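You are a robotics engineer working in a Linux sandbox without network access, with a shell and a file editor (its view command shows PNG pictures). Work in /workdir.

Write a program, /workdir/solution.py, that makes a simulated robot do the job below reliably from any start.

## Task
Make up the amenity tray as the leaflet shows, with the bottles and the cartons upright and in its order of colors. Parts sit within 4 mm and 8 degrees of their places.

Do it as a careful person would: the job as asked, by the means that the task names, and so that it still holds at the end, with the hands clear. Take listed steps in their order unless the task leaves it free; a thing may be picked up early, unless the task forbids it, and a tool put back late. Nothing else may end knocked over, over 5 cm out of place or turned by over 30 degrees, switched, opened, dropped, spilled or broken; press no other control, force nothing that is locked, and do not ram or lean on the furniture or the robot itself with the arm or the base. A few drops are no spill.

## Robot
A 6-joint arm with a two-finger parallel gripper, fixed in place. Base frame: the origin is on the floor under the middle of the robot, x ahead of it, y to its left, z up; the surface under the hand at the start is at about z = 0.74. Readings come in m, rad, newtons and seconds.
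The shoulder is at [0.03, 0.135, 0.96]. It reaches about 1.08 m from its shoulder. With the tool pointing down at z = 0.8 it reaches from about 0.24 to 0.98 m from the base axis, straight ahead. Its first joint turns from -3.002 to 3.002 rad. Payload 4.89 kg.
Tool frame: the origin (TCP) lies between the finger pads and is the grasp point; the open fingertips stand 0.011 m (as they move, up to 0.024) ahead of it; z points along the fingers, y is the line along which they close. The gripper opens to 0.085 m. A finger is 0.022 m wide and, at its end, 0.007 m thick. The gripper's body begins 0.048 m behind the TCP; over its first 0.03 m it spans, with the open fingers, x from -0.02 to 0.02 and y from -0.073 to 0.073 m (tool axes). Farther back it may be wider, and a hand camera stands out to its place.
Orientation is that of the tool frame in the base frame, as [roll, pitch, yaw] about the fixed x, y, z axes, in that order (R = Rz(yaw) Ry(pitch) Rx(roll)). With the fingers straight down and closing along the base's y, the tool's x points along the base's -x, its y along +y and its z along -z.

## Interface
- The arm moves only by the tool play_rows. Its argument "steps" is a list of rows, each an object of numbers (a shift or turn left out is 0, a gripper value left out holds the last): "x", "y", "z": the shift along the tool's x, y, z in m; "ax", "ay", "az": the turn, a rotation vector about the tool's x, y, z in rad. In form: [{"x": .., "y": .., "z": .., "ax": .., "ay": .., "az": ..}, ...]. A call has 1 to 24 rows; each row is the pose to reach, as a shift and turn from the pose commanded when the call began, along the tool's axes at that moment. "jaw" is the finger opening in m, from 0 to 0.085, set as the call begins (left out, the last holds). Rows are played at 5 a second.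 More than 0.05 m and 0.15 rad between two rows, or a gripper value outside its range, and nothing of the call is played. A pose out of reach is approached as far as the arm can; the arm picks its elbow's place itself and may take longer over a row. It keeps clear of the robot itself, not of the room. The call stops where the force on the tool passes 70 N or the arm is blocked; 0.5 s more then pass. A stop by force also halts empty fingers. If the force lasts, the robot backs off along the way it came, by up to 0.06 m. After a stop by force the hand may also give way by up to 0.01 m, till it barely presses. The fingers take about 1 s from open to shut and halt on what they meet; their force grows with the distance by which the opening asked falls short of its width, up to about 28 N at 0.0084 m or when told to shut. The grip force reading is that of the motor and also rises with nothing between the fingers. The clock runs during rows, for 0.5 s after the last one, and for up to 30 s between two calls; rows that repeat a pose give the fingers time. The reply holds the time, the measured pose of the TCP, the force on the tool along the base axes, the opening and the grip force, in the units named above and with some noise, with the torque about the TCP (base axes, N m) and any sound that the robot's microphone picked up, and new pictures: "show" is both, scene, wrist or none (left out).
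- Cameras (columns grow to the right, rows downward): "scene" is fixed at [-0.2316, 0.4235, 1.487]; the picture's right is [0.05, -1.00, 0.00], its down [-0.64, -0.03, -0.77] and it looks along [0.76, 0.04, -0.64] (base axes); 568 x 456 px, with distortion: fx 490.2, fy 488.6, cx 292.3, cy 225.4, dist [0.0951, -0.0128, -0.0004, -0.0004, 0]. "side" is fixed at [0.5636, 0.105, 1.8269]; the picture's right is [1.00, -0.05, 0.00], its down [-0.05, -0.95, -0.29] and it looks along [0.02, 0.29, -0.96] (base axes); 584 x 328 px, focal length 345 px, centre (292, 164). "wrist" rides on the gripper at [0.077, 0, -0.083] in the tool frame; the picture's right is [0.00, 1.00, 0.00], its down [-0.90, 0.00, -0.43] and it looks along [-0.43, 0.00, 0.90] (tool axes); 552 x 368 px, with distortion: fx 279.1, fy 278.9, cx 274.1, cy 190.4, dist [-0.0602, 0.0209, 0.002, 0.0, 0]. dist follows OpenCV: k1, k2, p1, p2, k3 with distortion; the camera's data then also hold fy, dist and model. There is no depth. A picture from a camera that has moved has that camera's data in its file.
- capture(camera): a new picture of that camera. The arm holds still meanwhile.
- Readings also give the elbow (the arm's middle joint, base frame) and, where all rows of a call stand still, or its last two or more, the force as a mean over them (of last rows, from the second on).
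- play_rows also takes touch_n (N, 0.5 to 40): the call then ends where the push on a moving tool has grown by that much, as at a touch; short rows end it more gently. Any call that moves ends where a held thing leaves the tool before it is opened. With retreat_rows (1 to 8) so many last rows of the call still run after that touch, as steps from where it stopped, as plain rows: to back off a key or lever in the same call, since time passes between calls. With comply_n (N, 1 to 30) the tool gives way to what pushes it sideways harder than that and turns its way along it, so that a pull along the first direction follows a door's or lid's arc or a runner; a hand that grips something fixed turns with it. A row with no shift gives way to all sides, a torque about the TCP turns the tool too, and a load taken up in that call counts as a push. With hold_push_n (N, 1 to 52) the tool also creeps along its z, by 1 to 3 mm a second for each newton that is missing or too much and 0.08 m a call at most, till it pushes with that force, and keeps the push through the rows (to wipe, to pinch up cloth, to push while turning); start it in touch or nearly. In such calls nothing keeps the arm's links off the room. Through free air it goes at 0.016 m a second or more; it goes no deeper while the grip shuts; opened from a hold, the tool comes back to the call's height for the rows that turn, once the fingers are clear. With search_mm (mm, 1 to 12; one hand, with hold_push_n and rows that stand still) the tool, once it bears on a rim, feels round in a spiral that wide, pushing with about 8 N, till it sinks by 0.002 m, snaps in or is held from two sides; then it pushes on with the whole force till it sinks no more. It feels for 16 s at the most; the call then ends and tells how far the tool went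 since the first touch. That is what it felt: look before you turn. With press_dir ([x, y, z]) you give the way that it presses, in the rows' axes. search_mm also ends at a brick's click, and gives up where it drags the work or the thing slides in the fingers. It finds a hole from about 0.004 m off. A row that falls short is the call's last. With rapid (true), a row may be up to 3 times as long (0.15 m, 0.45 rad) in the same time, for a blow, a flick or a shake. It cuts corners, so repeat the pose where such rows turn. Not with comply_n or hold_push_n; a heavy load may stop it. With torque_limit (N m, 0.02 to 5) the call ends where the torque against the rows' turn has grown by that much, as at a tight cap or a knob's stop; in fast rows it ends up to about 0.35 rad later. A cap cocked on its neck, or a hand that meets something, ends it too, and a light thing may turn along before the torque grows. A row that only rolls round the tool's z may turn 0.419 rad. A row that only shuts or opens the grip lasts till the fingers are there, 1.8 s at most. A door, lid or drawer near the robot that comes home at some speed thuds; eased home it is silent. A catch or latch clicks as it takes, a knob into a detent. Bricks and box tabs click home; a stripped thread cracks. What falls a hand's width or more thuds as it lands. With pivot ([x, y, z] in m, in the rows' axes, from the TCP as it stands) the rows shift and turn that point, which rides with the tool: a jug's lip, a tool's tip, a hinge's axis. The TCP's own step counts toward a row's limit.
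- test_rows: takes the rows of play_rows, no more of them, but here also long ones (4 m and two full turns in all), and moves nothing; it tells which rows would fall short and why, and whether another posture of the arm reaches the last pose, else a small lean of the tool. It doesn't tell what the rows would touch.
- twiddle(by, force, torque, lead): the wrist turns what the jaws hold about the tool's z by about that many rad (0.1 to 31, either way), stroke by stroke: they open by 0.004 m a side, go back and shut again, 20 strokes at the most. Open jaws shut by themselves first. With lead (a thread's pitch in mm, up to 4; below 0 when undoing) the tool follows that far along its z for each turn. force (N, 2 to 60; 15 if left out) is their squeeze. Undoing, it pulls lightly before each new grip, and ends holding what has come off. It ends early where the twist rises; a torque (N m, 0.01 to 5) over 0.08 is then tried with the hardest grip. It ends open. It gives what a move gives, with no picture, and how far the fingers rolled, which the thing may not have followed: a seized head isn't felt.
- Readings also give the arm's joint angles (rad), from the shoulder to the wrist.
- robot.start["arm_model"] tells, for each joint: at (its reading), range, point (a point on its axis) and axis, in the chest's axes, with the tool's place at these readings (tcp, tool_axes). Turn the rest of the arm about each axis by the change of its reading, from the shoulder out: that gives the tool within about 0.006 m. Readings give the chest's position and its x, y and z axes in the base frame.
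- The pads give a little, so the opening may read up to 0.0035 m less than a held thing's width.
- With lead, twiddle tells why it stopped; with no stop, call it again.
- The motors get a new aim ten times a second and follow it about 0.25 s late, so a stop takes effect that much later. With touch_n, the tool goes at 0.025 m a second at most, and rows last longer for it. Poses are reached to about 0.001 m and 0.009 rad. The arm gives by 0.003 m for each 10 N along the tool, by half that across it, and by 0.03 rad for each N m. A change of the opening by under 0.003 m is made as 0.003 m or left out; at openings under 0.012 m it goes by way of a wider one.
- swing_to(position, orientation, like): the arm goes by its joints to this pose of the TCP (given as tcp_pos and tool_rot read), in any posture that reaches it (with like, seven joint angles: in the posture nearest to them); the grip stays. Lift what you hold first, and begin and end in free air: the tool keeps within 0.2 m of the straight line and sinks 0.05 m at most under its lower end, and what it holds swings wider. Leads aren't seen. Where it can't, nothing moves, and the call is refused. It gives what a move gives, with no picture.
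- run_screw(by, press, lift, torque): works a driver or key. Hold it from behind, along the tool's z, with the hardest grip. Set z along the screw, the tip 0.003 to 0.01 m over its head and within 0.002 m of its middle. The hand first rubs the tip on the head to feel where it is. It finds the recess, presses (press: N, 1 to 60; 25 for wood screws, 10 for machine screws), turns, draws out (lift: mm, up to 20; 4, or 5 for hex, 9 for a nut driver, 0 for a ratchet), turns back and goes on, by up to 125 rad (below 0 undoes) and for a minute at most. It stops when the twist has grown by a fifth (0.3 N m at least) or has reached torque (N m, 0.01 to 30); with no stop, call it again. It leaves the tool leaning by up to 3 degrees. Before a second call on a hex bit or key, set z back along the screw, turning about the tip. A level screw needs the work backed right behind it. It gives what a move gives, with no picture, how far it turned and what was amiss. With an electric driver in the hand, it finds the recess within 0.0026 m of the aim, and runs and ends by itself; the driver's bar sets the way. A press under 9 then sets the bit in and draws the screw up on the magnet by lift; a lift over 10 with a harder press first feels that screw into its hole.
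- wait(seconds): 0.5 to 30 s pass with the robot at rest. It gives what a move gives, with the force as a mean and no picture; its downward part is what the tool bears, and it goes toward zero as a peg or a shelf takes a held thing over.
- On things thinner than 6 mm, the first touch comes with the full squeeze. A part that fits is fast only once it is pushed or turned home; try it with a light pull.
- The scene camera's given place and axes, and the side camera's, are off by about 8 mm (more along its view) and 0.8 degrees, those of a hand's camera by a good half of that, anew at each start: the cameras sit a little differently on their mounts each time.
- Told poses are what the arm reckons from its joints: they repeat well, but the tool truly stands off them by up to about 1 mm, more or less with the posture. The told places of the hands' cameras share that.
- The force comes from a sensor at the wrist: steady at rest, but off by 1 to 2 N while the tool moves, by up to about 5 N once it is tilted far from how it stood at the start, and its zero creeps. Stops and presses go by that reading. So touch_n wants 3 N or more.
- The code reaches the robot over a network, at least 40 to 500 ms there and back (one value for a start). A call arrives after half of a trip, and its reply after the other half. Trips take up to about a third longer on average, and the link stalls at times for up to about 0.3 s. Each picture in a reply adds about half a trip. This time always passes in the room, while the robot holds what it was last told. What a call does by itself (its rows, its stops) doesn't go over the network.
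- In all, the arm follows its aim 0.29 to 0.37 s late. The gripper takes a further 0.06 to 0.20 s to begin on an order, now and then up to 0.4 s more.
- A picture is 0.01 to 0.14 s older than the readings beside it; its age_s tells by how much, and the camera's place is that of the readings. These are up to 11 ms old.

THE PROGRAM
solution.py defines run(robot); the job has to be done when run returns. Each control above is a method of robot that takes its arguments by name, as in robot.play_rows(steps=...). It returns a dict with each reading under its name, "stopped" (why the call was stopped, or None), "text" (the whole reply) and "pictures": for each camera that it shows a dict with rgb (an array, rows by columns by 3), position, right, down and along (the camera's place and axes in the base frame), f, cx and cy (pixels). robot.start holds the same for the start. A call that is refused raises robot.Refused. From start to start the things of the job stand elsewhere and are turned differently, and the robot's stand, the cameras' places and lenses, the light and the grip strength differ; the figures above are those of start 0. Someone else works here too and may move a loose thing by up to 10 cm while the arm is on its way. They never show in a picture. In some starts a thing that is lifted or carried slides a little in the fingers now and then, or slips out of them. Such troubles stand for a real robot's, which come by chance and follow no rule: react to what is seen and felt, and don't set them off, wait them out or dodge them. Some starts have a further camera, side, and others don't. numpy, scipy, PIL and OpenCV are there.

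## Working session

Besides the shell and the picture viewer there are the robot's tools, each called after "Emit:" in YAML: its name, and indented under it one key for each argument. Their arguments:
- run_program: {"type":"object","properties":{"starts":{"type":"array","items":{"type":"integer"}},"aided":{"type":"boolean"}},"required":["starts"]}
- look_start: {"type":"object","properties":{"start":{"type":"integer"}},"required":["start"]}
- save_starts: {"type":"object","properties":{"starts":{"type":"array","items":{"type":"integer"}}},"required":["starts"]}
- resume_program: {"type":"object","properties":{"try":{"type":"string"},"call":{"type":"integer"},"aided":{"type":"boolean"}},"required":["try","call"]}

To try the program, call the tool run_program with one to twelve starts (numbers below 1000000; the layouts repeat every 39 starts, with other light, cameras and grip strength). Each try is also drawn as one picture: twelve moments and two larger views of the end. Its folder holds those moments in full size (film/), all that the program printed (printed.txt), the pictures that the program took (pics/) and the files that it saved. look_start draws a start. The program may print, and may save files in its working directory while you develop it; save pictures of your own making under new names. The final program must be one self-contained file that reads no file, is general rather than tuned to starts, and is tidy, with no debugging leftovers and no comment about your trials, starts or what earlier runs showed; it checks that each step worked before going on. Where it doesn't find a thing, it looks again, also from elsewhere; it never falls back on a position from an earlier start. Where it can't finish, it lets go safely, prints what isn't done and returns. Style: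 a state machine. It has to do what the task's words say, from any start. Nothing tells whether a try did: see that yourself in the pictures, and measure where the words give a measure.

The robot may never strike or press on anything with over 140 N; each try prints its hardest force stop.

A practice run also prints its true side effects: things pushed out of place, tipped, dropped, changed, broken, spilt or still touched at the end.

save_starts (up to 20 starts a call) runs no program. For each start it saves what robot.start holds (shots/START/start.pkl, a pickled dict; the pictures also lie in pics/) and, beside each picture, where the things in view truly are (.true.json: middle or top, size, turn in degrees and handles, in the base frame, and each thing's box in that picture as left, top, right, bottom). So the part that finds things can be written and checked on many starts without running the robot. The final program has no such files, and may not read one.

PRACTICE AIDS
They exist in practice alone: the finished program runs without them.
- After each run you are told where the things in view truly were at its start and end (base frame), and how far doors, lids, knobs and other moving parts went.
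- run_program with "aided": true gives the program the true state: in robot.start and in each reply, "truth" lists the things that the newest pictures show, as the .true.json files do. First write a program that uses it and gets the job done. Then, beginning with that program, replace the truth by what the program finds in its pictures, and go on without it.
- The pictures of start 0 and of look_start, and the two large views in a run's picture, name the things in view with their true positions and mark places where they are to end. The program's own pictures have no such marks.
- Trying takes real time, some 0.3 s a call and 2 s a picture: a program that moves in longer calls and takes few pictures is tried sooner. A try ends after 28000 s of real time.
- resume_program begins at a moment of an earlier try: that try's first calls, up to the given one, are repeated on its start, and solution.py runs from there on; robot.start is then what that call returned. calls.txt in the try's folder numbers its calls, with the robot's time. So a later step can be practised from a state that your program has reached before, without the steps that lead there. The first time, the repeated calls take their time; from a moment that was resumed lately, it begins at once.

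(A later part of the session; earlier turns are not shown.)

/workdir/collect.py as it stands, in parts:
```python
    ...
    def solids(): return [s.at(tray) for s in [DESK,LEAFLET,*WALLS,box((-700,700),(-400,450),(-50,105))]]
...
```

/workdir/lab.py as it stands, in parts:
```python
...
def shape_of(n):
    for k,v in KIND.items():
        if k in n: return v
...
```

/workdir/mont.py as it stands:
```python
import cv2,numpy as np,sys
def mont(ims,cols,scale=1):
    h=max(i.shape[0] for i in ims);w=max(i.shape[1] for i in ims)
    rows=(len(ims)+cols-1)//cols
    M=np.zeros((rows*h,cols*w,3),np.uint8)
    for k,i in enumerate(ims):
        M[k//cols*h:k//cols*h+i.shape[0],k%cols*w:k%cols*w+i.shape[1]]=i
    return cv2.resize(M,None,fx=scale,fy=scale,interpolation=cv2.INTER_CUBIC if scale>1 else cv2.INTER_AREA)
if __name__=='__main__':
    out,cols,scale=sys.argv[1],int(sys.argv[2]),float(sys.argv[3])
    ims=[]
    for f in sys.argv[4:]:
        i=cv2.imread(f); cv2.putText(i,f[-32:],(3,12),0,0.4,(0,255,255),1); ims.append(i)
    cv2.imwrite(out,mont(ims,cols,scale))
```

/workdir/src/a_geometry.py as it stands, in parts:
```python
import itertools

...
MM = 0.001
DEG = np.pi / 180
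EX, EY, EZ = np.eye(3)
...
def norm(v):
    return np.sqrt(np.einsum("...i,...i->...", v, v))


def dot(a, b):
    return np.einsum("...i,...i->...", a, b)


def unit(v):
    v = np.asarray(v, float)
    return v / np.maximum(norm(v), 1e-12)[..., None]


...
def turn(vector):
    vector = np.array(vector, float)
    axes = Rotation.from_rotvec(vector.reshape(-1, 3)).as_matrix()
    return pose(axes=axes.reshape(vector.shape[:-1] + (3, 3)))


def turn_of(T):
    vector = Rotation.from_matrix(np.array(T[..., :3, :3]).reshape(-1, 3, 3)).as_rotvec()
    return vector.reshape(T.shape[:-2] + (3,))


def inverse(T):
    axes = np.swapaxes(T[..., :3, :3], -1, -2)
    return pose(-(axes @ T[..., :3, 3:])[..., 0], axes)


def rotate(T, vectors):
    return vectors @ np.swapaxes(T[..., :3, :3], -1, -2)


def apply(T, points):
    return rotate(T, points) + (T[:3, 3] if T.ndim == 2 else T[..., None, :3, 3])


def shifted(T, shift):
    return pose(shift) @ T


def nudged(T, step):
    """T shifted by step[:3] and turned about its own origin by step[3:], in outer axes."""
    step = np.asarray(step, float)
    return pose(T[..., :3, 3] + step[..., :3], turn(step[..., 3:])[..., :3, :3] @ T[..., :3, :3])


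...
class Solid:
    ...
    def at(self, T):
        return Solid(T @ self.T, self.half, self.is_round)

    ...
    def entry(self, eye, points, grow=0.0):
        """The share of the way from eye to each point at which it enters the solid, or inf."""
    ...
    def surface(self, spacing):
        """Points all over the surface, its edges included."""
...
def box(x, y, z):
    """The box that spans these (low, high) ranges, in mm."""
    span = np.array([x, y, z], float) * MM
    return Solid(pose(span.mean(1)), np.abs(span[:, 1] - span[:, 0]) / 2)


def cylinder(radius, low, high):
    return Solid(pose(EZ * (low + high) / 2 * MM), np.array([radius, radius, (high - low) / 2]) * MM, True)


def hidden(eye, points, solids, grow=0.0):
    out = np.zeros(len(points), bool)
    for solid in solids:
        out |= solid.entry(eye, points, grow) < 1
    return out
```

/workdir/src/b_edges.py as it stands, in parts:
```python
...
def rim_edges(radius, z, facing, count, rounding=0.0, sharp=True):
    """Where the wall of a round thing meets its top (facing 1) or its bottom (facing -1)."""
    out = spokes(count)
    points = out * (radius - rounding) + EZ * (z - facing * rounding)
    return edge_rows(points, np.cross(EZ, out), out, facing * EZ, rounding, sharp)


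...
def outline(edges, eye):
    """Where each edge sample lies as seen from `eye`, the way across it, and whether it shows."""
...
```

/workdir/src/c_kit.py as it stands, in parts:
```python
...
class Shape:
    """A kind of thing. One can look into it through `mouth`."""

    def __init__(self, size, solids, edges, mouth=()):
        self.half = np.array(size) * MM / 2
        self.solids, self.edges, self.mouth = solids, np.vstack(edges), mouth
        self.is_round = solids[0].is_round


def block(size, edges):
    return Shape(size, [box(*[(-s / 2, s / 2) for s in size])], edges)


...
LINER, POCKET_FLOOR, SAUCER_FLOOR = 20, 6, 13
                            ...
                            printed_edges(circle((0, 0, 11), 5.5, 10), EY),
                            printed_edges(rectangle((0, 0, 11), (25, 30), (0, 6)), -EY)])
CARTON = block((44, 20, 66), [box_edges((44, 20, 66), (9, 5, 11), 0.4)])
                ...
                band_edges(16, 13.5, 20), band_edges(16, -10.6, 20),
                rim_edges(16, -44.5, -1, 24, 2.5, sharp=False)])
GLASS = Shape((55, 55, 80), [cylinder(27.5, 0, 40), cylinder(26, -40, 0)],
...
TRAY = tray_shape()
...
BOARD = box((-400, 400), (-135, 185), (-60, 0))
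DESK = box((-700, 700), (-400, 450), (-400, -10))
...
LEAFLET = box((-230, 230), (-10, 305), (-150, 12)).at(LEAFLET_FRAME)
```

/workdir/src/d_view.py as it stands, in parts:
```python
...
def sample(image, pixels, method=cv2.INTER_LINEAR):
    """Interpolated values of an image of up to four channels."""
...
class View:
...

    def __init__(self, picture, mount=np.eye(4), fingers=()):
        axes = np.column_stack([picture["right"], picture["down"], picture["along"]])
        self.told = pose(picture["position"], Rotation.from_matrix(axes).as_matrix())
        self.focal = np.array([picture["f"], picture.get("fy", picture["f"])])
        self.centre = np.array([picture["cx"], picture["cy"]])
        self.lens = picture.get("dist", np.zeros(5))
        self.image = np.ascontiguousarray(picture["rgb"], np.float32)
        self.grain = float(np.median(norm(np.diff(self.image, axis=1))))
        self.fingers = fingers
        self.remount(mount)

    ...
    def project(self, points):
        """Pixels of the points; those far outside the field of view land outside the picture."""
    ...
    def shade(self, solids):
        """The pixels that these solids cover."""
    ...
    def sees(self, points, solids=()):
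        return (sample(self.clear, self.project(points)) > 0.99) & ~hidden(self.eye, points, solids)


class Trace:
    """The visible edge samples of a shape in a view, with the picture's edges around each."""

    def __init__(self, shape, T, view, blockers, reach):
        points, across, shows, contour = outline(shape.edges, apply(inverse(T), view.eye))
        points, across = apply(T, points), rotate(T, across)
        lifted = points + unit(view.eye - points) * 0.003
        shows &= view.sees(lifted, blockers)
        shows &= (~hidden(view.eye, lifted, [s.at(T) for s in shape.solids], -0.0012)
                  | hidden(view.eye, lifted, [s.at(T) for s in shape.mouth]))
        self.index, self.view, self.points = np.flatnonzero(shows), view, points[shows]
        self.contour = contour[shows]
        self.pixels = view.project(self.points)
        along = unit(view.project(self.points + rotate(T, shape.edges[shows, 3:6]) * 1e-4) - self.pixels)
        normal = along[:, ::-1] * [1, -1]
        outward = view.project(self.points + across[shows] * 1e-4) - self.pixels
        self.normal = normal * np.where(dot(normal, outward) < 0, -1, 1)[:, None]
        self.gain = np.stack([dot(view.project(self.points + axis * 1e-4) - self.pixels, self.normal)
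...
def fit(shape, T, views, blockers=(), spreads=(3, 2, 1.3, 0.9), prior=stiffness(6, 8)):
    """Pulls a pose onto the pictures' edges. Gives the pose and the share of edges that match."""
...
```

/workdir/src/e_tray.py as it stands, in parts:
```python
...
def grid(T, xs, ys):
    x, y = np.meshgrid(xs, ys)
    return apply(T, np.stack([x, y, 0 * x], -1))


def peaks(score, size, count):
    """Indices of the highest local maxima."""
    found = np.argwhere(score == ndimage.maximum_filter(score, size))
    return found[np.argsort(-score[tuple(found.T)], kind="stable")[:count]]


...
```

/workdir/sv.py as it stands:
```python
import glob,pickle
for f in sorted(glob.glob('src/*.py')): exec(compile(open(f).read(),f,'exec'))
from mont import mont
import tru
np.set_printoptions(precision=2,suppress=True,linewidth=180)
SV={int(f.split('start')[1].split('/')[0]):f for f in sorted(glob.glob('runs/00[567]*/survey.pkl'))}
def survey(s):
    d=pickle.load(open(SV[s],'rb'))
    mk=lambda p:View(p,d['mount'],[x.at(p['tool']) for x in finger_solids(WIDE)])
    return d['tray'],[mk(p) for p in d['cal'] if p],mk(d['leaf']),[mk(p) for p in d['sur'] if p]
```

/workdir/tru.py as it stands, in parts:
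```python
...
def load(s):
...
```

```bash
cd /workdir && python -c "import matplotlib; print(matplotlib.__version__)"; cat > col.py <<'EOF'
from lab import *
LB=pickle.load(open('labels.pkl','rb'))
NAME={'stand':'bamboo','shampoo':'amber','conditioner':'white','body':'green','lotion':'pink','saucer':'china','wrapped':'lilac','rinsing':'glass','cover':'paper','dental':'blue','shower':'orange','cotton':'black'}
def cname(n): return [v for k,v in NAME.items() if k in n][0]
rng=np.random.default_rng(0)
if __name__=='__main__':
  D={};W={}
  for s in sorted(SV):
    tray,cal,leaf,sur=survey(s);L=LB[s];C={}
    for vi,v in enumerate(cal+sur):
        q=np.c_[rng.uniform(-1,1,40000),rng.uniform(-.7,.65,40000),np.ones(40000)];P=apply(v.T,q);px=v.project(P)
        ok=sample(v.clear,px)>.99;P=P[ok];rgb=sample(v.image,px[ok])
        ents=[(cname(n),[x.at(T) for x in shape_of(n).solids],T) for n,T,_,_ in L]+[('cream',[TRAY.solids[0].at(tray)],tray),('rim',[x.at(tray) for x in TRAY.solids[1:]],tray),('board',[BOARD.at(tray)],tray),('desk',[DESK.at(tray)],tray),('leaf',[LEAFLET.at(tray)],tray)]
        E=np.array([np.min([x.entry(v.eye,P,.0005) for x in so],0) for _,so,_ in ents]);k=E.argmin(0)
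        for i,(c,so,T) in enumerate(ents):
            m=(k==i)&np.isfinite(np.min([x.entry(v.eye,P,-.002) for x in so],0))
            loc=apply(inverse(T),v.eye+(P[m]-v.eye)*E[i,m,None])/MM;r=rgb[m]
            if c in('amber','white','green','pink'):
                C.setdefault('label',[]).append(r[(loc[:,2]>-8)&(loc[:,2]<12)]);r=r[(loc[:,2]<-13)|(loc[:,2]>17)]
            if c=='lilac': r=r[abs(loc[:,0])>15]
            if c=='cream': r=r[(abs(loc[:,1]-5)<15)&(abs(loc[:,0])<150)&(vi<6)]
            C.setdefault(c,[]).append(r)
    print(s,np.array([np.median(x,0)[1] for x in C['cream'][:6]]).round(),end=' ')
    C={c:np.vstack(x) for c,x in C.items()};print(np.median(C['cream'],0).round(),np.median(C['board'],0).round(),np.median(C['desk'],0).round(),np.median(C['paper'],0).round(),np.median(C['glass'],0).round())
    D[s]={c:x[rng.permutation(len(x))[:1500]] for c,x in C.items()}
  pickle.dump(D,open('colors.pkl','wb'))
EOF
python col.py
```

```text
0 [163. 151. 148. 166. 155. 136.] [167. 157. 129.] [70. 86. 94.] [123. 100.  71.] [176. 176. 172.] [100. 110. 110.]
1 [179. 155. 160. 193. 178. 151.] [183. 173. 139.] [ 86. 105. 111.] [146. 120.  83.] [217. 219. 209.] [113. 121. 115.]
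2 [189. 162. 201. 200. 172. 174.] [191. 185. 158.] [ 85. 106. 118.] [142. 120.  88.] [199. 204. 201.] [132. 147. 150.]
3 [164. 133. 136. 168. 138. 127.] [148. 141. 122.] [67. 83. 94.] [114.  94.  70.] [172. 176. 179.] [106. 113. 116.]
4 [186. 164. 153. 203. 176. 150.] [185. 176. 148.] [ 85. 104. 115.] [137. 114.  83.] [217. 221. 221.] [108. 116. 117.]
5 [174. 155. 141. 182. 157. 165.] [170. 162. 127.] [75. 92. 94.] [127. 104.  69.] [189. 188. 171.] [116. 121. 111.]
6 [153. 138. 142. 173. 141. 139.] [162. 146. 117.] [74. 85. 90.] [123.  95.  66.] [195. 186. 175.] [100. 103.  99.]
7 [165. 150. 148. 184. 153. 161.] [180. 161. 126.] [80. 92. 95.] [133. 104.  70.] [204. 197. 183.] [114. 118. 112.]
10 [168. 148. 153. 171. 156. 127.] [165. 158. 133.] [ 74.  92. 103.] [122. 101.  74.] [194. 199. 199.] [113. 124. 127.]
11 [156. 138. 145. 160. 128. 128.] [160. 146. 117.] [71. 84. 89.] [121.  96.  67.] [187. 184. 175.] [ 97. 101.  99.]
13 [136. 129. 135. 159. 148. 133.] [163. 137. 106.] [74. 79. 80.] [127.  92.  60.] [185. 168. 155.] [95. 91. 84.]
15 [178. 156. 157. 187. 186. 138.] [195. 167. 132.] [ 89.  98. 102.] [148. 111.  76.] [224. 208. 196.] [127. 124. 119.]
17 [137. 126. 132. 144. 139. 115.] [143. 134. 111.] [62. 76. 83.] [104.  85.  61.] [162. 164. 163.] [82. 90. 91.]
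18 [157. 149. 144. 174. 149. 131.] [156. 153. 137.] [ 70.  89. 104.] [113.  96.  74.] [175. 182. 190.] [ 94. 104. 112.]
19 [184. 177. 170. 210. 187. 183.] [196. 186. 159.] [ 91. 111. 124.] [151. 124.  92.] [223. 225. 225.] [122. 130. 134.]
21 [159. 155. 156. 203. 161. 155.] [167. 161. 134.] [ 78.  97. 107.] [131. 109.  79.] [184. 188. 182.] [102. 114. 118.]
24 [146. 138. 137. 161. 148. 128.] [156. 144. 112.] [68. 81. 84.] [113.  90.  60.] [173. 172. 162.] [ 97. 101.  95.]
26 [152. 137. 128. 158. 135. 136.] [151. 142. 115.] [67. 82. 89.] [113.  92.  65.] [152. 149. 142.] [ 94. 101. 101.]
27 [167. 152. 152. 188. 161. 148.] [170. 162. 136.] [ 78.  97. 107.] [128. 106.  78.] [200. 206. 208.] [116. 126. 126.]
28 [146. 152. 131. 166. 161. 141.] [164. 151. 123.] [73. 88. 95.] [124.  99.  70.] [193. 193. 189.] [115. 122. 119.]
29 [141. 127. 134. 167. 133. 131.] [162. 138. 111.] [73. 80. 84.] [123.  91.  63.] [171. 152. 141.] [95. 93. 90.]
30 [171. 145. 173. 202. 167. 154.] [181. 167. 134.] [ 83.  99. 105.] [134. 108.  77.] [209. 207. 200.] [106. 110. 106.]
31 [169. 147. 157. 184. 169. 158.] [171. 167. 144.] [ 79.  99. 112.] [127. 108.  81.] [198. 204. 205.] [ 95. 105. 110.]
33 [176. 137. 156. 173. 156. 149.] [171. 159. 134.] [ 76.  91. 101.] [129. 104.  75.] [194. 193. 192.] [109. 113. 112.]
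34 [151. 140. 135. 160. 134. 143.] [155. 146. 118.] [68. 84. 92.] [118.  97.  69.] [170. 175. 169.] [88. 98. 97.]
35 [137. 133. 141. 164. 148. 140.] [157. 141. 115.] [73. 85. 91.] [125.  98.  69.] [188. 181. 176.] [100. 102. 101.]
36 [172. 175. 156. 196. 159. 133.] [174. 166. 134.] [ 79.  97. 103.] [132. 108.  75.] [191. 193. 183.] [121. 128. 123.]
38 [164. 148. 190. 196. 172. 168.] [185. 173. 143.] [ 84. 101. 110.] [145. 119.  85.] [215. 215. 211.] [129. 136. 134.]Traceback (most recent call last):
  File "<string>", line 1, in <module>
    import matplotlib; print(matplotlib.__version__)
    ^^^^^^^^^^^^^^^^^
ModuleNotFoundError: No module named 'matplotlib'
```

```bash
cd /workdir && cat > col2.py <<'EOF'
import pickle,numpy as np,cv2
from mont import mont
D=pickle.load(open('colors.pkl','rb'))
A={}
for s,C in D.items():
    g=np.array([170,160,130])/np.median(C['cream'],0)
    for c,x in C.items(): A.setdefault(c,[]).append(x*g)
A={c:np.vstack(x) for c,x in A.items()}
def feat(x):
    l=np.log(x+8);return np.c_[l[:,0]-l[:,2],l[:,1]-(l[:,0]+l[:,2])/2,l.mean(1)]
if __name__=='__main__':
  ims=[]
  for c in A:
    im=np.zeros((420,300,3),np.uint8)
    for k,col in (('board',(120,60,0)),('desk',(0,60,120)),(c,(255,255,255))):
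        f=feat(A[k][::10]);u=np.clip(np.int32(130+f[:,0]*70),0,299)
        im[np.clip(np.int32(110-f[:,1]*110),0,219),u]=col;im[np.clip(np.int32(420-(f[:,2]-2.3)*58),220,419),u]=col
    cv2.putText(im,c,(3,14),0,.5,(0,255,255));im[:,-1]=80;im[220]=50;im[-1]=80;ims.append(im)
    f=feat(A[c]);o=np.argsort(f[:,2]);n=len(o)
    print(c,[np.median(A[c][o[int(n*a):int(n*b)]],0).round().astype(int).tolist() for a,b in((.02,.12),(.2,.3),(.45,.55),(.7,.8),(.88,.98))])
  cv2.imwrite('v/a.png',mont(ims,6))
EOF
python col2.py
```

```text
bamboo [[45, 31, 12], [62, 47, 24], [86, 68, 39], [136, 107, 64], [160, 130, 83]]
label [[79, 72, 59], [95, 88, 75], [115, 108, 93], [134, 128, 114], [158, 151, 135]]
amber [[67, 48, 15], [87, 62, 19], [112, 79, 22], [144, 104, 32], [176, 138, 64]]
white [[81, 76, 63], [108, 102, 88], [139, 132, 117], [165, 161, 149], [196, 196, 188]]
green [[30, 53, 35], [40, 71, 47], [49, 88, 60], [60, 107, 77], [86, 136, 110]]
pink [[70, 45, 50], [93, 57, 63], [121, 74, 81], [155, 99, 112], [188, 131, 149]]
china [[97, 97, 96], [128, 129, 128], [150, 151, 149], [167, 170, 169], [190, 194, 195]]
lilac [[49, 41, 53], [76, 63, 82], [137, 119, 154], [158, 140, 183], [172, 154, 199]]
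glass [[77, 89, 89], [90, 100, 99], [105, 115, 112], [122, 134, 132], [143, 155, 154]]
paper [[107, 107, 99], [171, 168, 157], [192, 194, 188], [206, 209, 205], [222, 226, 220]]
blue [[24, 38, 54], [35, 52, 73], [44, 71, 109], [52, 82, 128], [61, 94, 145]]
orange [[65, 33, 12], [85, 44, 17], [102, 55, 24], [158, 90, 47], [187, 110, 59]]
black [[16, 15, 14], [23, 21, 19], [36, 33, 30], [51, 51, 52], [59, 60, 62]]
cream [[142, 131, 102], [156, 145, 114], [170, 160, 130], [181, 173, 143], [193, 185, 154]]
rim [[29, 22, 18], [43, 33, 27], [64, 50, 42], [78, 62, 55], [94, 82, 73]]
board [[56, 66, 69], [67, 81, 86], [76, 93, 100], [85, 104, 113], [93, 114, 124]]
desk [[105, 83, 56], [118, 95, 65], [129, 105, 74], [139, 116, 83], [152, 129, 95]]
leaf [[71, 61, 47], [105, 94, 74], [134, 124, 104], [162, 165, 159], [180, 183, 177]]
```

View /workdir/v/a.png

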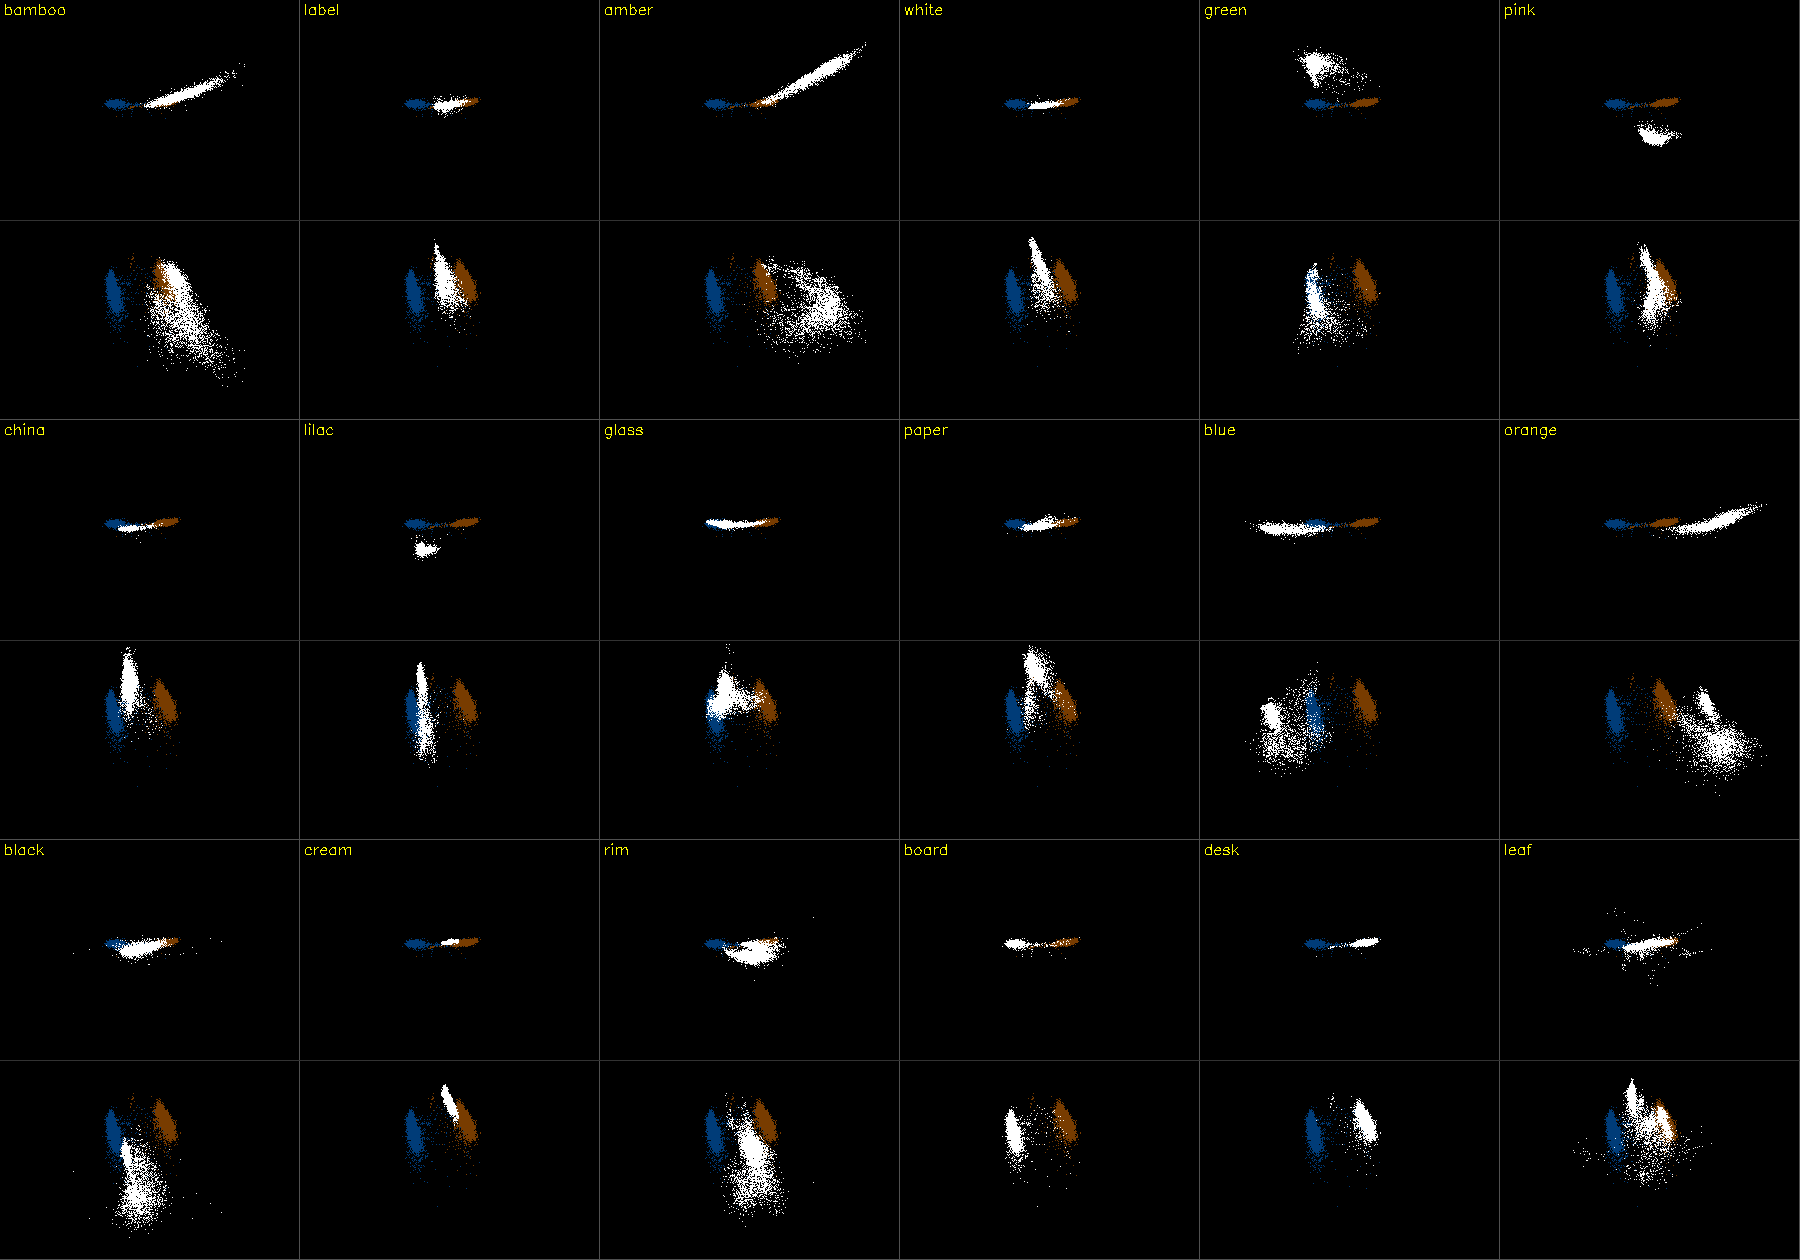

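```bash
cd /workdir && cat > col3.py <<'EOF'
from col2 import *
A['white']=np.vstack([A['white'],A['paper'],A['china']])
for c in ['paper','china','label','leaf']: A.pop(c)
for c,x in A.items():
    f=feat(x);w=np.ones(len(f))
    for it in range(20):
        m=w@f/w.sum();d=f-m
        a=(w*d[:,0]*d[:,2]).sum()/(w*d[:,2]**2).sum();b=(w*d[:,0]*d[:,1]).sum()/(w*d[:,0]**2).sum()
        r=np.c_[d[:,2],d[:,0]-a*d[:,2],d[:,1]-b*d[:,0]];s=np.sqrt(w@r**2/len(w));w=(6+3)/(6+((r/s)**2).sum(1))
    rb=m[2]-m[1]/3;rgb=np.exp([rb+m[0]/2,rb+m[1],rb-m[0]/2])-8
    print(f'    "{c}": (({rgb[0]:.0f}, {rgb[1]:.0f}, {rgb[2]:.0f}), ({np.hypot(s[0],.08):.2f}, {np.hypot(s[1],.02):.2f}, {np.hypot(s[2],.006):.3f}), {a:.2f}, {b:.2f}),')
EOF
python col3.py
```

```text
    "bamboo": ((94, 73, 41), (0.43, 0.15, 0.018), -0.22, 0.21),
    "amber": ((111, 80, 26), (0.30, 0.23, 0.026), -0.21, 0.35),
    "white": ((163, 163, 158), (0.24, 0.07, 0.010), -0.10, 0.11),
    "green": ((50, 88, 61), (0.25, 0.10, 0.050), -0.17, -0.15),
    "pink": ((122, 78, 86), (0.30, 0.07, 0.024), -0.10, -0.13),
    "lilac": ((125, 109, 142), (0.37, 0.04, 0.015), -0.06, -0.05),
    "glass": ((106, 117, 115), (0.18, 0.09, 0.012), 0.08, -0.03),
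    "blue": ((45, 69, 103), (0.26, 0.16, 0.017), -0.18, -0.01),
    "orange": ((113, 63, 29), (0.38, 0.15, 0.021), -0.26, 0.20),
    "black": ((36, 35, 34), (0.38, 0.11, 0.021), -0.17, 0.11),
    "cream": ((169, 159, 129), (0.13, 0.03, 0.008), -0.32, 0.12),
    "rim": ((61, 48, 41), (0.33, 0.12, 0.043), -0.12, 0.05),
    "board": ((76, 93, 100), (0.17, 0.04, 0.011), -0.13, -0.01),
    "desk": ((128, 105, 74), (0.15, 0.05, 0.011), -0.30, 0.06),
```

```bash
cd /workdir && cat > src/d0_color.py <<'EOF'


# --------------------------------------------------------------------------------------
# Colors, as they look once the picture is balanced on the tray's cream liner
# --------------------------------------------------------------------------------------

# Typical RGB; spreads of lightness, warmth and greenness; warmth per lightness; greenness per warmth.
COLORS = {
    "cream": ((170, 160, 130), (0.16, 0.04, 0.010), -0.32, 0.12),
    "walnut": ((61, 48, 41), (0.33, 0.12, 0.043), -0.12, 0.05),
    "board": ((76, 93, 100), (0.17, 0.04, 0.011), -0.13, -0.01),
    "desk": ((128, 105, 74), (0.15, 0.05, 0.011), -0.30, 0.06),
    "bamboo": ((94, 73, 41), (0.43, 0.15, 0.018), -0.22, 0.21),
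    "white": ((155, 154, 147), (0.28, 0.09, 0.011), -0.12, 0.11),
    "frosted": ((106, 117, 115), (0.18, 0.09, 0.012), 0.08, -0.03),
    "amber": ((111, 80, 26), (0.30, 0.23, 0.026), -0.21, 0.35),
    "green": ((50, 88, 61), (0.25, 0.12, 0.050), -0.17, -0.15),
    "pink": ((122, 78, 86), (0.30, 0.08, 0.024), -0.10, -0.13),
    "lilac": ((125, 109, 142), (0.37, 0.06, 0.018), -0.06, -0.05),
    "blue": ((45, 69, 103), (0.26, 0.16, 0.019), -0.18, -0.01),
    "orange": ((113, 63, 29), (0.38, 0.15, 0.021), -0.26, 0.20),
    "black": ((36, 35, 34), (0.38, 0.12, 0.021), -0.17, 0.11),
}


def tones(rgb):
    red, green, blue = np.moveaxis(np.log(np.float32(rgb) + 8), -1, 0)
    return (red + green + blue) / 3, red - blue, green - (red + blue) / 2


def color_chances(rgb):
    """For each color, the chance that each of these pixels has it."""
    seen, density = tones(rgb), {}
    for name, (typical, (a, b, c), warming, greening) in COLORS.items():
        light, warm, green = (s - t for s, t in zip(seen, tones(typical)))
        square = (light / a) ** 2 + ((warm - warming * light) / b) ** 2 + ((green - greening * warm) / c) ** 2
        density[name] = (1 + square / 6) ** -4.5 / (a * b * c)
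    total = sum(density.values()) + 0.1
    return {name: value / total for name, value in density.items()}
EOF
python - <<'EOF'
s=open('/workdir/src/d_view.py').read()
s=s.replace('''    def __init__(self, picture, mount=np.eye(4), fingers=()):''','''    def __init__(self, picture, mount=np.eye(4), fingers=(), balance=1.0):''')
s=s.replace("        self.fingers = fingers\n","        self.fingers, self.balance = fingers, balance\n")
s=s.replace('''& ~hidden(self.eye, points, solids)

''','''& ~hidden(self.eye, points, solids)

    @functools.cached_property
    def colors(self):
        chances = color_chances(cv2.GaussianBlur(self.image, (0, 0), 0.8) * self.balance)
        return {name: np.uint8(chance * 255) for name, chance in chances.items()}

    def chance(self, color):
        return np.float32(self.colors[color]) / 255 * self.clear

    @functools.cached_property
    def edge_field(self):
        """How clear an edge is at each pixel, times the cosine and sine of twice its direction."""
        smooth = cv2.GaussianBlur(self.image, (0, 0), 0.6)
        dx, dy = (cv2.Sobel(smooth, -1, i, 1 - i) / 8 for i in (1, 0))
        floor = (1.5 * self.grain + 0.012 * norm(smooth) + 0.5) ** 2
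        field = np.dstack([dot(dx, dx) - dot(dy, dy), 2 * dot(dx, dy)])
        return field * (self.clear / (cv2.dilate(norm(field), np.ones((3, 3))) + floor))[..., None]

''')
open('/workdir/src/d_view.py','w').write(s)
s=open('/workdir/src/a_geometry.py').read()
s=s.replace("import itertools","import functools\nimport itertools")
open('/workdir/src/a_geometry.py','w').write(s)
s=open('/workdir/src/c_kit.py').read()
s=s.replace('''    """A kind of thing. One can look into it through `mouth`."""

    def __init__(self, size, solids, edges, mouth=()):
        self.half = np.array(size) * MM / 2
        self.solids, self.edges, self.mouth = solids, np.vstack(edges), mouth
        self.is_round = solids[0].is_round


def block(size, edges):
    return Shape(size, [box(*[(-s / 2, s / 2) for s in size])], edges)
''','''    """A kind of thing. One can look into it through `mouth`; `label` has not the thing's color."""

    def __init__(self, size, solids, edges, mouth=(), label=None):
        self.half = np.array(size) * MM / 2
        self.solids, self.edges, self.mouth = solids, np.vstack(edges), mouth
        self.is_round = solids[0].is_round
        self.hull = np.vstack([solid.surface(0.011) for solid in solids])
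        slope = np.stack([self.distance(self.hull + axis * MM) - self.distance(self.hull - axis * MM)
                          for axis in np.eye(3)], -1) / (2 * MM)
        plain = (norm(slope) > 0.95) & (label is None or label.distance(self.hull) > 0)
        self.skin, self.normals = self.hull[plain], unit(slope[plain])

    def distance(self, points):
        return np.min([solid.distance(points) for solid in self.solids], 0)

    def at(self, T):
        return [solid.at(T) for solid in self.solids]

    def depth(self, T):
        """How far the lowest point lies under the middle."""
        return -rotate(T, self.hull)[..., 2].min(-1)


def block(size, edges, label=None):
    return Shape(size, [box(*[(-s / 2, s / 2) for s in size])], edges, label=label)
''')
s=s.replace("(25, 30), (0, 6)), -EY)])","(25, 30), (0, 6)), -EY)],\n             label=box((-14, 14), (-19, 19), (-12, 12)))")
s=s.replace("rim_edges(16, -44.5, -1, 24, 2.5, sharp=False)])","rim_edges(16, -44.5, -1, 24, 2.5, sharp=False)],\n               label=cylinder(17, -12, 13.5))")
open('/workdir/src/c_kit.py','w').write(s)
EOF
cat > src/f_find.py <<'EOF'


# --------------------------------------------------------------------------------------
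# Finding the parts
# --------------------------------------------------------------------------------------

def lattice(*ticks):
    return np.array(list(itertools.product(*ticks)), float)


def some(rows, count):
    return rows[np.random.default_rng(0).permutation(len(rows))[:count]]


def resting_turns(shape):
    """The ways a shape can stand or lie on a level top."""
    yaws = turn(np.arange(0, 360, 15)[:, None] * DEG * EZ)
    standing = yaws[:1] if shape.is_round else yaws[:12]
    sides = [EX] if shape.is_round else [EX, EY]
    return np.vstack([standing, standing @ turn(EX * np.pi), *[yaws @ turn(s * np.pi / 2) for s in sides]])


def likeness(part, poses, shifts, views, blur):
    """How well the part's color and edges match the views, for each pose with each shift."""
    shape, middle = part.shape, poses[:, :3, 3].mean(0)
    edges, skin, normals = some(shape.edges, 100), some(shape.skin, 80), some(shape.normals, 80)
    sums, counts = np.zeros((2, 3, len(poses), len(shifts)))
    for view in views:
        pixel = norm(middle - view.eye) / view.focal[0]
        clues = np.dstack([view.edge_field, view.chance(part.color), view.clear])
        clues = cv2.GaussianBlur(clues, (0, 0), blur / pixel)
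        clues[..., :2] *= np.hypot(1, 1.2 * blur / pixel)
        moves = np.float32(view.project(middle + shifts) - view.project(middle))
        for i, T in enumerate(poses):
            eye = apply(inverse(T), view.eye)
            points, across, shows, contour = outline(edges, eye)
            facing = dot(normals, unit(eye - skin)) > 0.25
            groups = points[shows], skin[facing], (points + across * (0.003 + blur))[contour]
            pixels = [view.project(apply(T, group)) for group in groups]
            x, y = unit(view.project(apply(T, (points + edges[:, 3:6] * MM)[shows])) - pixels[0]).T
            rim, inside, outside = (sample(clues, np.float32(p)[:, None] + moves) for p in pixels)
            sums[:, i] += [(y * y - x * x) @ rim[..., 0] - 2 * x * y @ rim[..., 1],
                           inside[..., 2].sum(0), outside[..., 2].sum(0)]
            counts[:, i] += [values[..., 3].sum(0) for values in (rim, inside, outside)]
    rim, inside, outside = sums / (counts + 8)
    return rim + 0.5 * (inside - outside)


def likeliest(part, poses, shifts, views, blur, count=1):
    score = likeness(part, poses, shifts, views, blur)
    return [shifted(poses[i], shifts[score[i].argmax()]) for i in np.argsort(-score.max(1))[:count]]


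def color_match(part, T, views, blockers):
    """How much of the visible skin of a part at this pose has its color."""
    skin, normals, chances = apply(T, part.shape.skin), rotate(T, part.shape.normals), [[0.0]]
    for view in views:
        seen = view.sees(skin + normals * 0.002, blockers) & (dot(normals, unit(view.eye - skin)) > 0.25)
        chances.append(sample(view.chance(part.color), view.project(skin[seen])))
    return float(np.concatenate(chances).mean())


def spots(part, views, ground, blockers, count):
    """The points of a grid on the ground where most views show the part's color."""
    total, seen = np.zeros((2,) + ground.shape[:2])
    for view in views:
        free = view.clear * (1 - view.shade(blockers))
        both = sample(cv2.blur(np.dstack([view.chance(part.color) * free, free]), (5, 5)), view.project(ground))
        total, seen = total + np.sqrt(np.abs(both[..., 0] * both[..., 1])), seen + both[..., 1]
    score = ndimage.gaussian_filter((total / (seen + 0.4)) ** 3, 2)
    return [ground[j, i] for j, i in peaks(score, 11, count) if score[j, i] > 0.01]


def search(part, spot, views, blockers):
    """The best pose of a part that rests near this spot."""
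    shape = part.shape
    turns = resting_turns(shape)
    reach = np.arange(-1, 1.01, 0.125) * max(0.035, 0.7 * shape.half.max())
    poses = shifted(turns, spot + shape.depth(turns)[:, None] * EZ)
    found = []
    for T in likeliest(part, poses, lattice(reach, reach, (-0.004, 0.004)), views, 0.003, 3):
        for size in (1, 0.6):
            steps = lattice(*[(0,)] * 3, *[(-1, 0, 1)] * 3) * size * 9 * DEG
            T, = likeliest(part, nudged(T, steps), lattice(*[range(-2, 3)] * 3) * size * 0.003, views, size * 0.002)
        found.append(fit(shape, T, views, blockers))
    return found
EOF
cat > t_find.py <<'EOF'
from col import *
from types import SimpleNamespace as NS
import sys,time
COL={'china':'white','paper':'white','glass':'frosted'}
def balance(views,tray):
    P=apply(tray,lattice(range(-150,151,6),range(-8,20,4),[LINER])*MM)
    return np.array(COLORS['cream'][0])/np.median(np.vstack([sample(v.image,v.project(P[v.sees(P)])) for v in views]),0)
def mkground(tray):
    g=grid(np.eye(4),np.arange(-.68,.68,.006),np.arange(-.38,.43,.006))
    g[...,2]=np.where(TRAY.solids[0].distance(g+EZ*MM)<0,.02,np.where(BOARD.distance(g-EZ*MM)<0,0,-.01))
    return apply(tray,g)
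def err(sh,A,B):
    d=norm(A[:3,3]-B[:3,3])/MM
    if sh.is_round: return d,np.arccos(np.clip(A[:3,2]@B[:3,2],-1,1))/DEG
    S=[np.eye(4),turn(EZ*np.pi)]+([turn(EX*np.pi),turn(EY*np.pi)] if sh is CARTON else [])
    return d,min(norm(turn_of(A@s@inverse(B))) for s in S)/DEG
if __name__=='__main__':
  for s in map(int,sys.argv[1:]) if len(sys.argv)>1 else sorted(SV):
    tray,cal,leaf,sur=survey(s);views=cal+sur;b=balance(cal,tray)
    for v in views: v.balance=b
    g=mkground(tray);out=[];t0=time.time()
    for n,T,q,_ in LB[s]:
        c=cname(n);p=NS(shape=shape_of(n),color=COL.get(c,c))
        S=spots(p,views,g,[LEAFLET.at(tray)],12)
        d=[norm((x-T[:3,3])[:2])/MM for x in S];k=[i for i,x in enumerate(d) if x<(70 if c=='bamboo' else 40)]
        out.append(f'{c[:4]} {k[0]}/{d[k[0]]:.0f}' if k else f'{c[:4]} MISS')
    print(s,' '.join(out),round(time.time()-t0))
EOF
python t_find.py
```

```text
0 bamb 0/61 ambe 0/5 whit 3/10 gree 0/22 pink 0/3 chin 2/7 lila 0/17 glas 0/2 pape 0/2 glas 1/6 pape 1/2 blue 0/3 oran 0/7 blac 0/10 1
1 bamb 0/45 ambe 0/2 whit 3/11 gree 0/7 pink 0/7 chin 1/21 lila 0/11 glas 0/8 pape 0/5 glas 1/5 pape 2/4 blue 0/4 oran 0/7 blac 0/5 1
2 bamb 0/11 ambe 0/7 whit 3/5 gree 0/20 pink 0/5 chin 0/14 lila 0/11 glas 0/2 pape 1/5 glas 1/3 pape 2/1 blue 0/9 oran 0/3 blac 0/3 1
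3 bamb 0/45 ambe 0/3 whit 3/8 gree 0/5 pink 0/4 chin 0/11 lila 0/10 glas 1/7 pape 1/2 glas 0/18 pape 2/5 blue 0/3 oran 0/4 blac 0/4 1
4 bamb 0/21 ambe 0/3 whit 5/2 gree 0/4 pink 0/4 chin 1/19 lila 0/19 glas 0/3 pape 0/5 glas 1/11 pape 2/4 blue 0/2 oran 0/5 blac 0/1 1
5 bamb 0/16 ambe 0/2 whit 5/7 gree 0/3 pink 0/3 chin 1/17 lila 0/14 glas 0/6 pape 0/1 glas 1/9 pape 2/2 blue 0/3 oran 0/11 blac 0/5 1
6 bamb 0/22 ambe 0/2 whit 5/6 gree 0/6 pink 0/4 chin 0/5 lila 0/18 glas 0/1 pape 2/2 glas 1/3 pape 1/1 blue 0/1 oran 0/5 blac 0/2 1
7 bamb 1/51 ambe 0/8 whit 3/2 gree 0/5 pink 0/6 chin 1/7 lila 0/17 glas 0/3 pape 0/1 glas 1/4 pape 2/0 blue 0/8 oran 0/3 blac 0/4 1
10 bamb 1/48 ambe 0/4 whit 3/2 gree 0/2 pink 0/1 chin 0/12 lila 0/17 glas 1/4 pape 1/5 glas 0/9 pape 2/1 blue 0/7 oran 0/5 blac 0/5 1
11 bamb 0/16 ambe 0/4 whit 4/39 gree 0/2 pink 0/5 chin 1/6 lila 0/16 glas 0/1 pape 0/3 glas 1/2 pape 2/3 blue 0/1 oran 0/2 blac 0/8 1
13 bamb 0/10 ambe 0/2 whit 3/5 gree 0/3 pink 0/4 chin 0/7 lila 0/21 glas 0/3 pape 1/5 glas 1/19 pape 2/2 blue 0/4 oran 0/5 blac 0/2 1
15 bamb 0/44 ambe 0/7 whit 5/6 gree 0/4 pink 0/3 chin 0/16 lila 0/17 glas 0/2 pape 2/2 glas 1/16 pape 1/7 blue 0/5 oran 0/5 blac 0/5 1
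17 bamb 0/46 ambe 0/5 whit 5/8 gree 0/4 pink 0/2 chin 1/16 lila 0/16 glas 0/1 pape 0/5 glas 1/9 pape 2/5 blue 0/2 oran 0/2 blac 0/6 1
18 bamb 0/17 ambe 0/6 whit 5/20 gree 0/25 pink 0/2 chin 0/8 lila 0/17 glas 0/5 pape 1/4 glas 1/7 pape 2/1 blue 0/10 oran 0/5 blac 0/6 1
19 bamb 0/40 ambe 0/3 whit 5/6 gree 0/23 pink 0/1 chin 0/10 lila 0/12 glas 0/8 pape 1/3 glas 1/3 pape 2/4 blue 0/8 oran 0/2 blac 0/4 1
21 bamb 0/48 ambe 0/2 whit 3/3 gree 0/2 pink 0/2 chin 1/10 lila 0/19 glas 0/4 pape 2/1 glas 1/10 pape 0/3 blue 0/8 oran 0/4 blac 0/4 1
24 bamb 0/20 ambe 0/4 whit 4/1 gree 0/5 pink 0/5 chin 3/18 lila 0/10 glas 0/2 pape 0/6 glas 1/3 pape 2/4 blue 0/8 oran 0/5 blac 0/10 1
26 bamb 0/54 ambe 0/3 whit 3/6 gree 0/3 pink 0/1 chin 0/12 lila 0/19 glas 0/7 pape 2/9 glas 1/7 pape 1/5 blue 0/5 oran 0/4 blac 0/1 1
27 bamb 0/48 ambe 0/9 whit 3/8 gree 0/5 pink 0/7 chin 2/17 lila 0/15 glas 0/2 pape 0/4 glas MISS pape 1/2 blue 0/1 oran 0/3 blac 0/4 1
28 bamb 0/45 ambe 0/3 whit 6/1 gree 0/7 pink 0/1 chin 2/13 lila 0/5 glas 1/5 pape 0/5 glas 0/11 pape 1/2 blue 0/9 oran 0/2 blac 0/2 1
29 bamb 0/19 ambe 0/2 whit 6/7 gree 0/26 pink 0/5 chin 0/8 lila 0/19 glas 0/5 pape 2/4 glas 1/15 pape 1/6 blue 0/3 oran 0/4 blac 0/4 1
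30 bamb 0/43 ambe 0/2 whit 6/7 gree 0/6 pink 0/1 chin 1/3 lila 0/17 glas 0/2 pape 0/4 glas 1/4 pape 2/3 blue 0/9 oran 0/3 blac 0/8 1
31 bamb 0/46 ambe 0/4 whit 3/4 gree 0/25 pink 0/6 chin 2/21 lila 0/19 glas 0/2 pape 0/1 glas 1/15 pape 1/5 blue 0/3 oran 0/3 blac 0/9 1
33 bamb 0/39 ambe 0/4 whit 3/1 gree 0/4 pink 0/3 chin 0/6 lila 0/16 glas 0/1 pape 1/5 glas 1/8 pape 2/3 blue 0/6 oran 0/1 blac 0/5 1
34 bamb 0/57 ambe 0/1 whit 4/3 gree 0/2 pink 0/3 chin 1/10 lila 0/20 glas 0/5 pape 0/5 glas 1/18 pape 2/8 blue 0/8 oran 0/2 blac 0/9 1
35 bamb 0/13 ambe 0/3 whit 3/18 gree 0/5 pink 0/1 chin 1/16 lila 0/10 glas 0/2 pape 0/5 glas 1/11 pape 2/9 blue 0/9 oran 0/3 blac 0/1 1
36 bamb 1/38 ambe 0/4 whit 4/2 gree 1/24 pink 0/1 chin 2/15 lila 0/18 glas 0/1 pape 0/5 glas 1/10 pape 1/5 blue 0/3 oran 0/1 blac 0/1 1
38 bamb 0/40 ambe 0/4 whit 5/2 gree 0/3 pink 0/2 chin 0/14 lila 0/19 glas 0/9 pape 1/5 glas 1/13 pape 2/2 blue 0/3 oran 0/3 blac 0/5 1
```

```bash
cd /workdir && cat > t_cls.py <<'EOF'
from t_find import *
PAL={'cream':(255,240,160),'walnut':(90,40,30),'board':(40,70,90),'desk':(120,95,60),'bamboo':(200,200,0),'white':(255,255,255),'frosted':(0,255,255),'amber':(255,170,0),'green':(0,200,0),'pink':(255,100,170),'lilac':(170,100,255),'blue':(0,0,255),'orange':(255,70,0),'black':(0,0,0),'ivory':(170,170,170)}
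def cls(v):
    names=list(v.colors);k=np.argmax([v.colors[n] for n in names],0)
    return np.uint8([PAL[n][::-1] for n in names])[k]
if __name__=='__main__':
  ims=[]
  for a in sys.argv[1:]:
    s,i=map(int,a.split(':'))
    tray,cal,leaf,sur=survey(s);v=(sur+cal+[leaf])[i];v.balance=balance(cal,tray)
    ims+=[np.uint8(v.image[...,::-1]),cls(v)]
  cv2.imwrite('v/a.png',mont(ims,4,.8))
EOF
python t_cls.py 27:0 27:1 27:3 11:6 18:7 36:1 36:6 29:8
```

```text
(no output)
```

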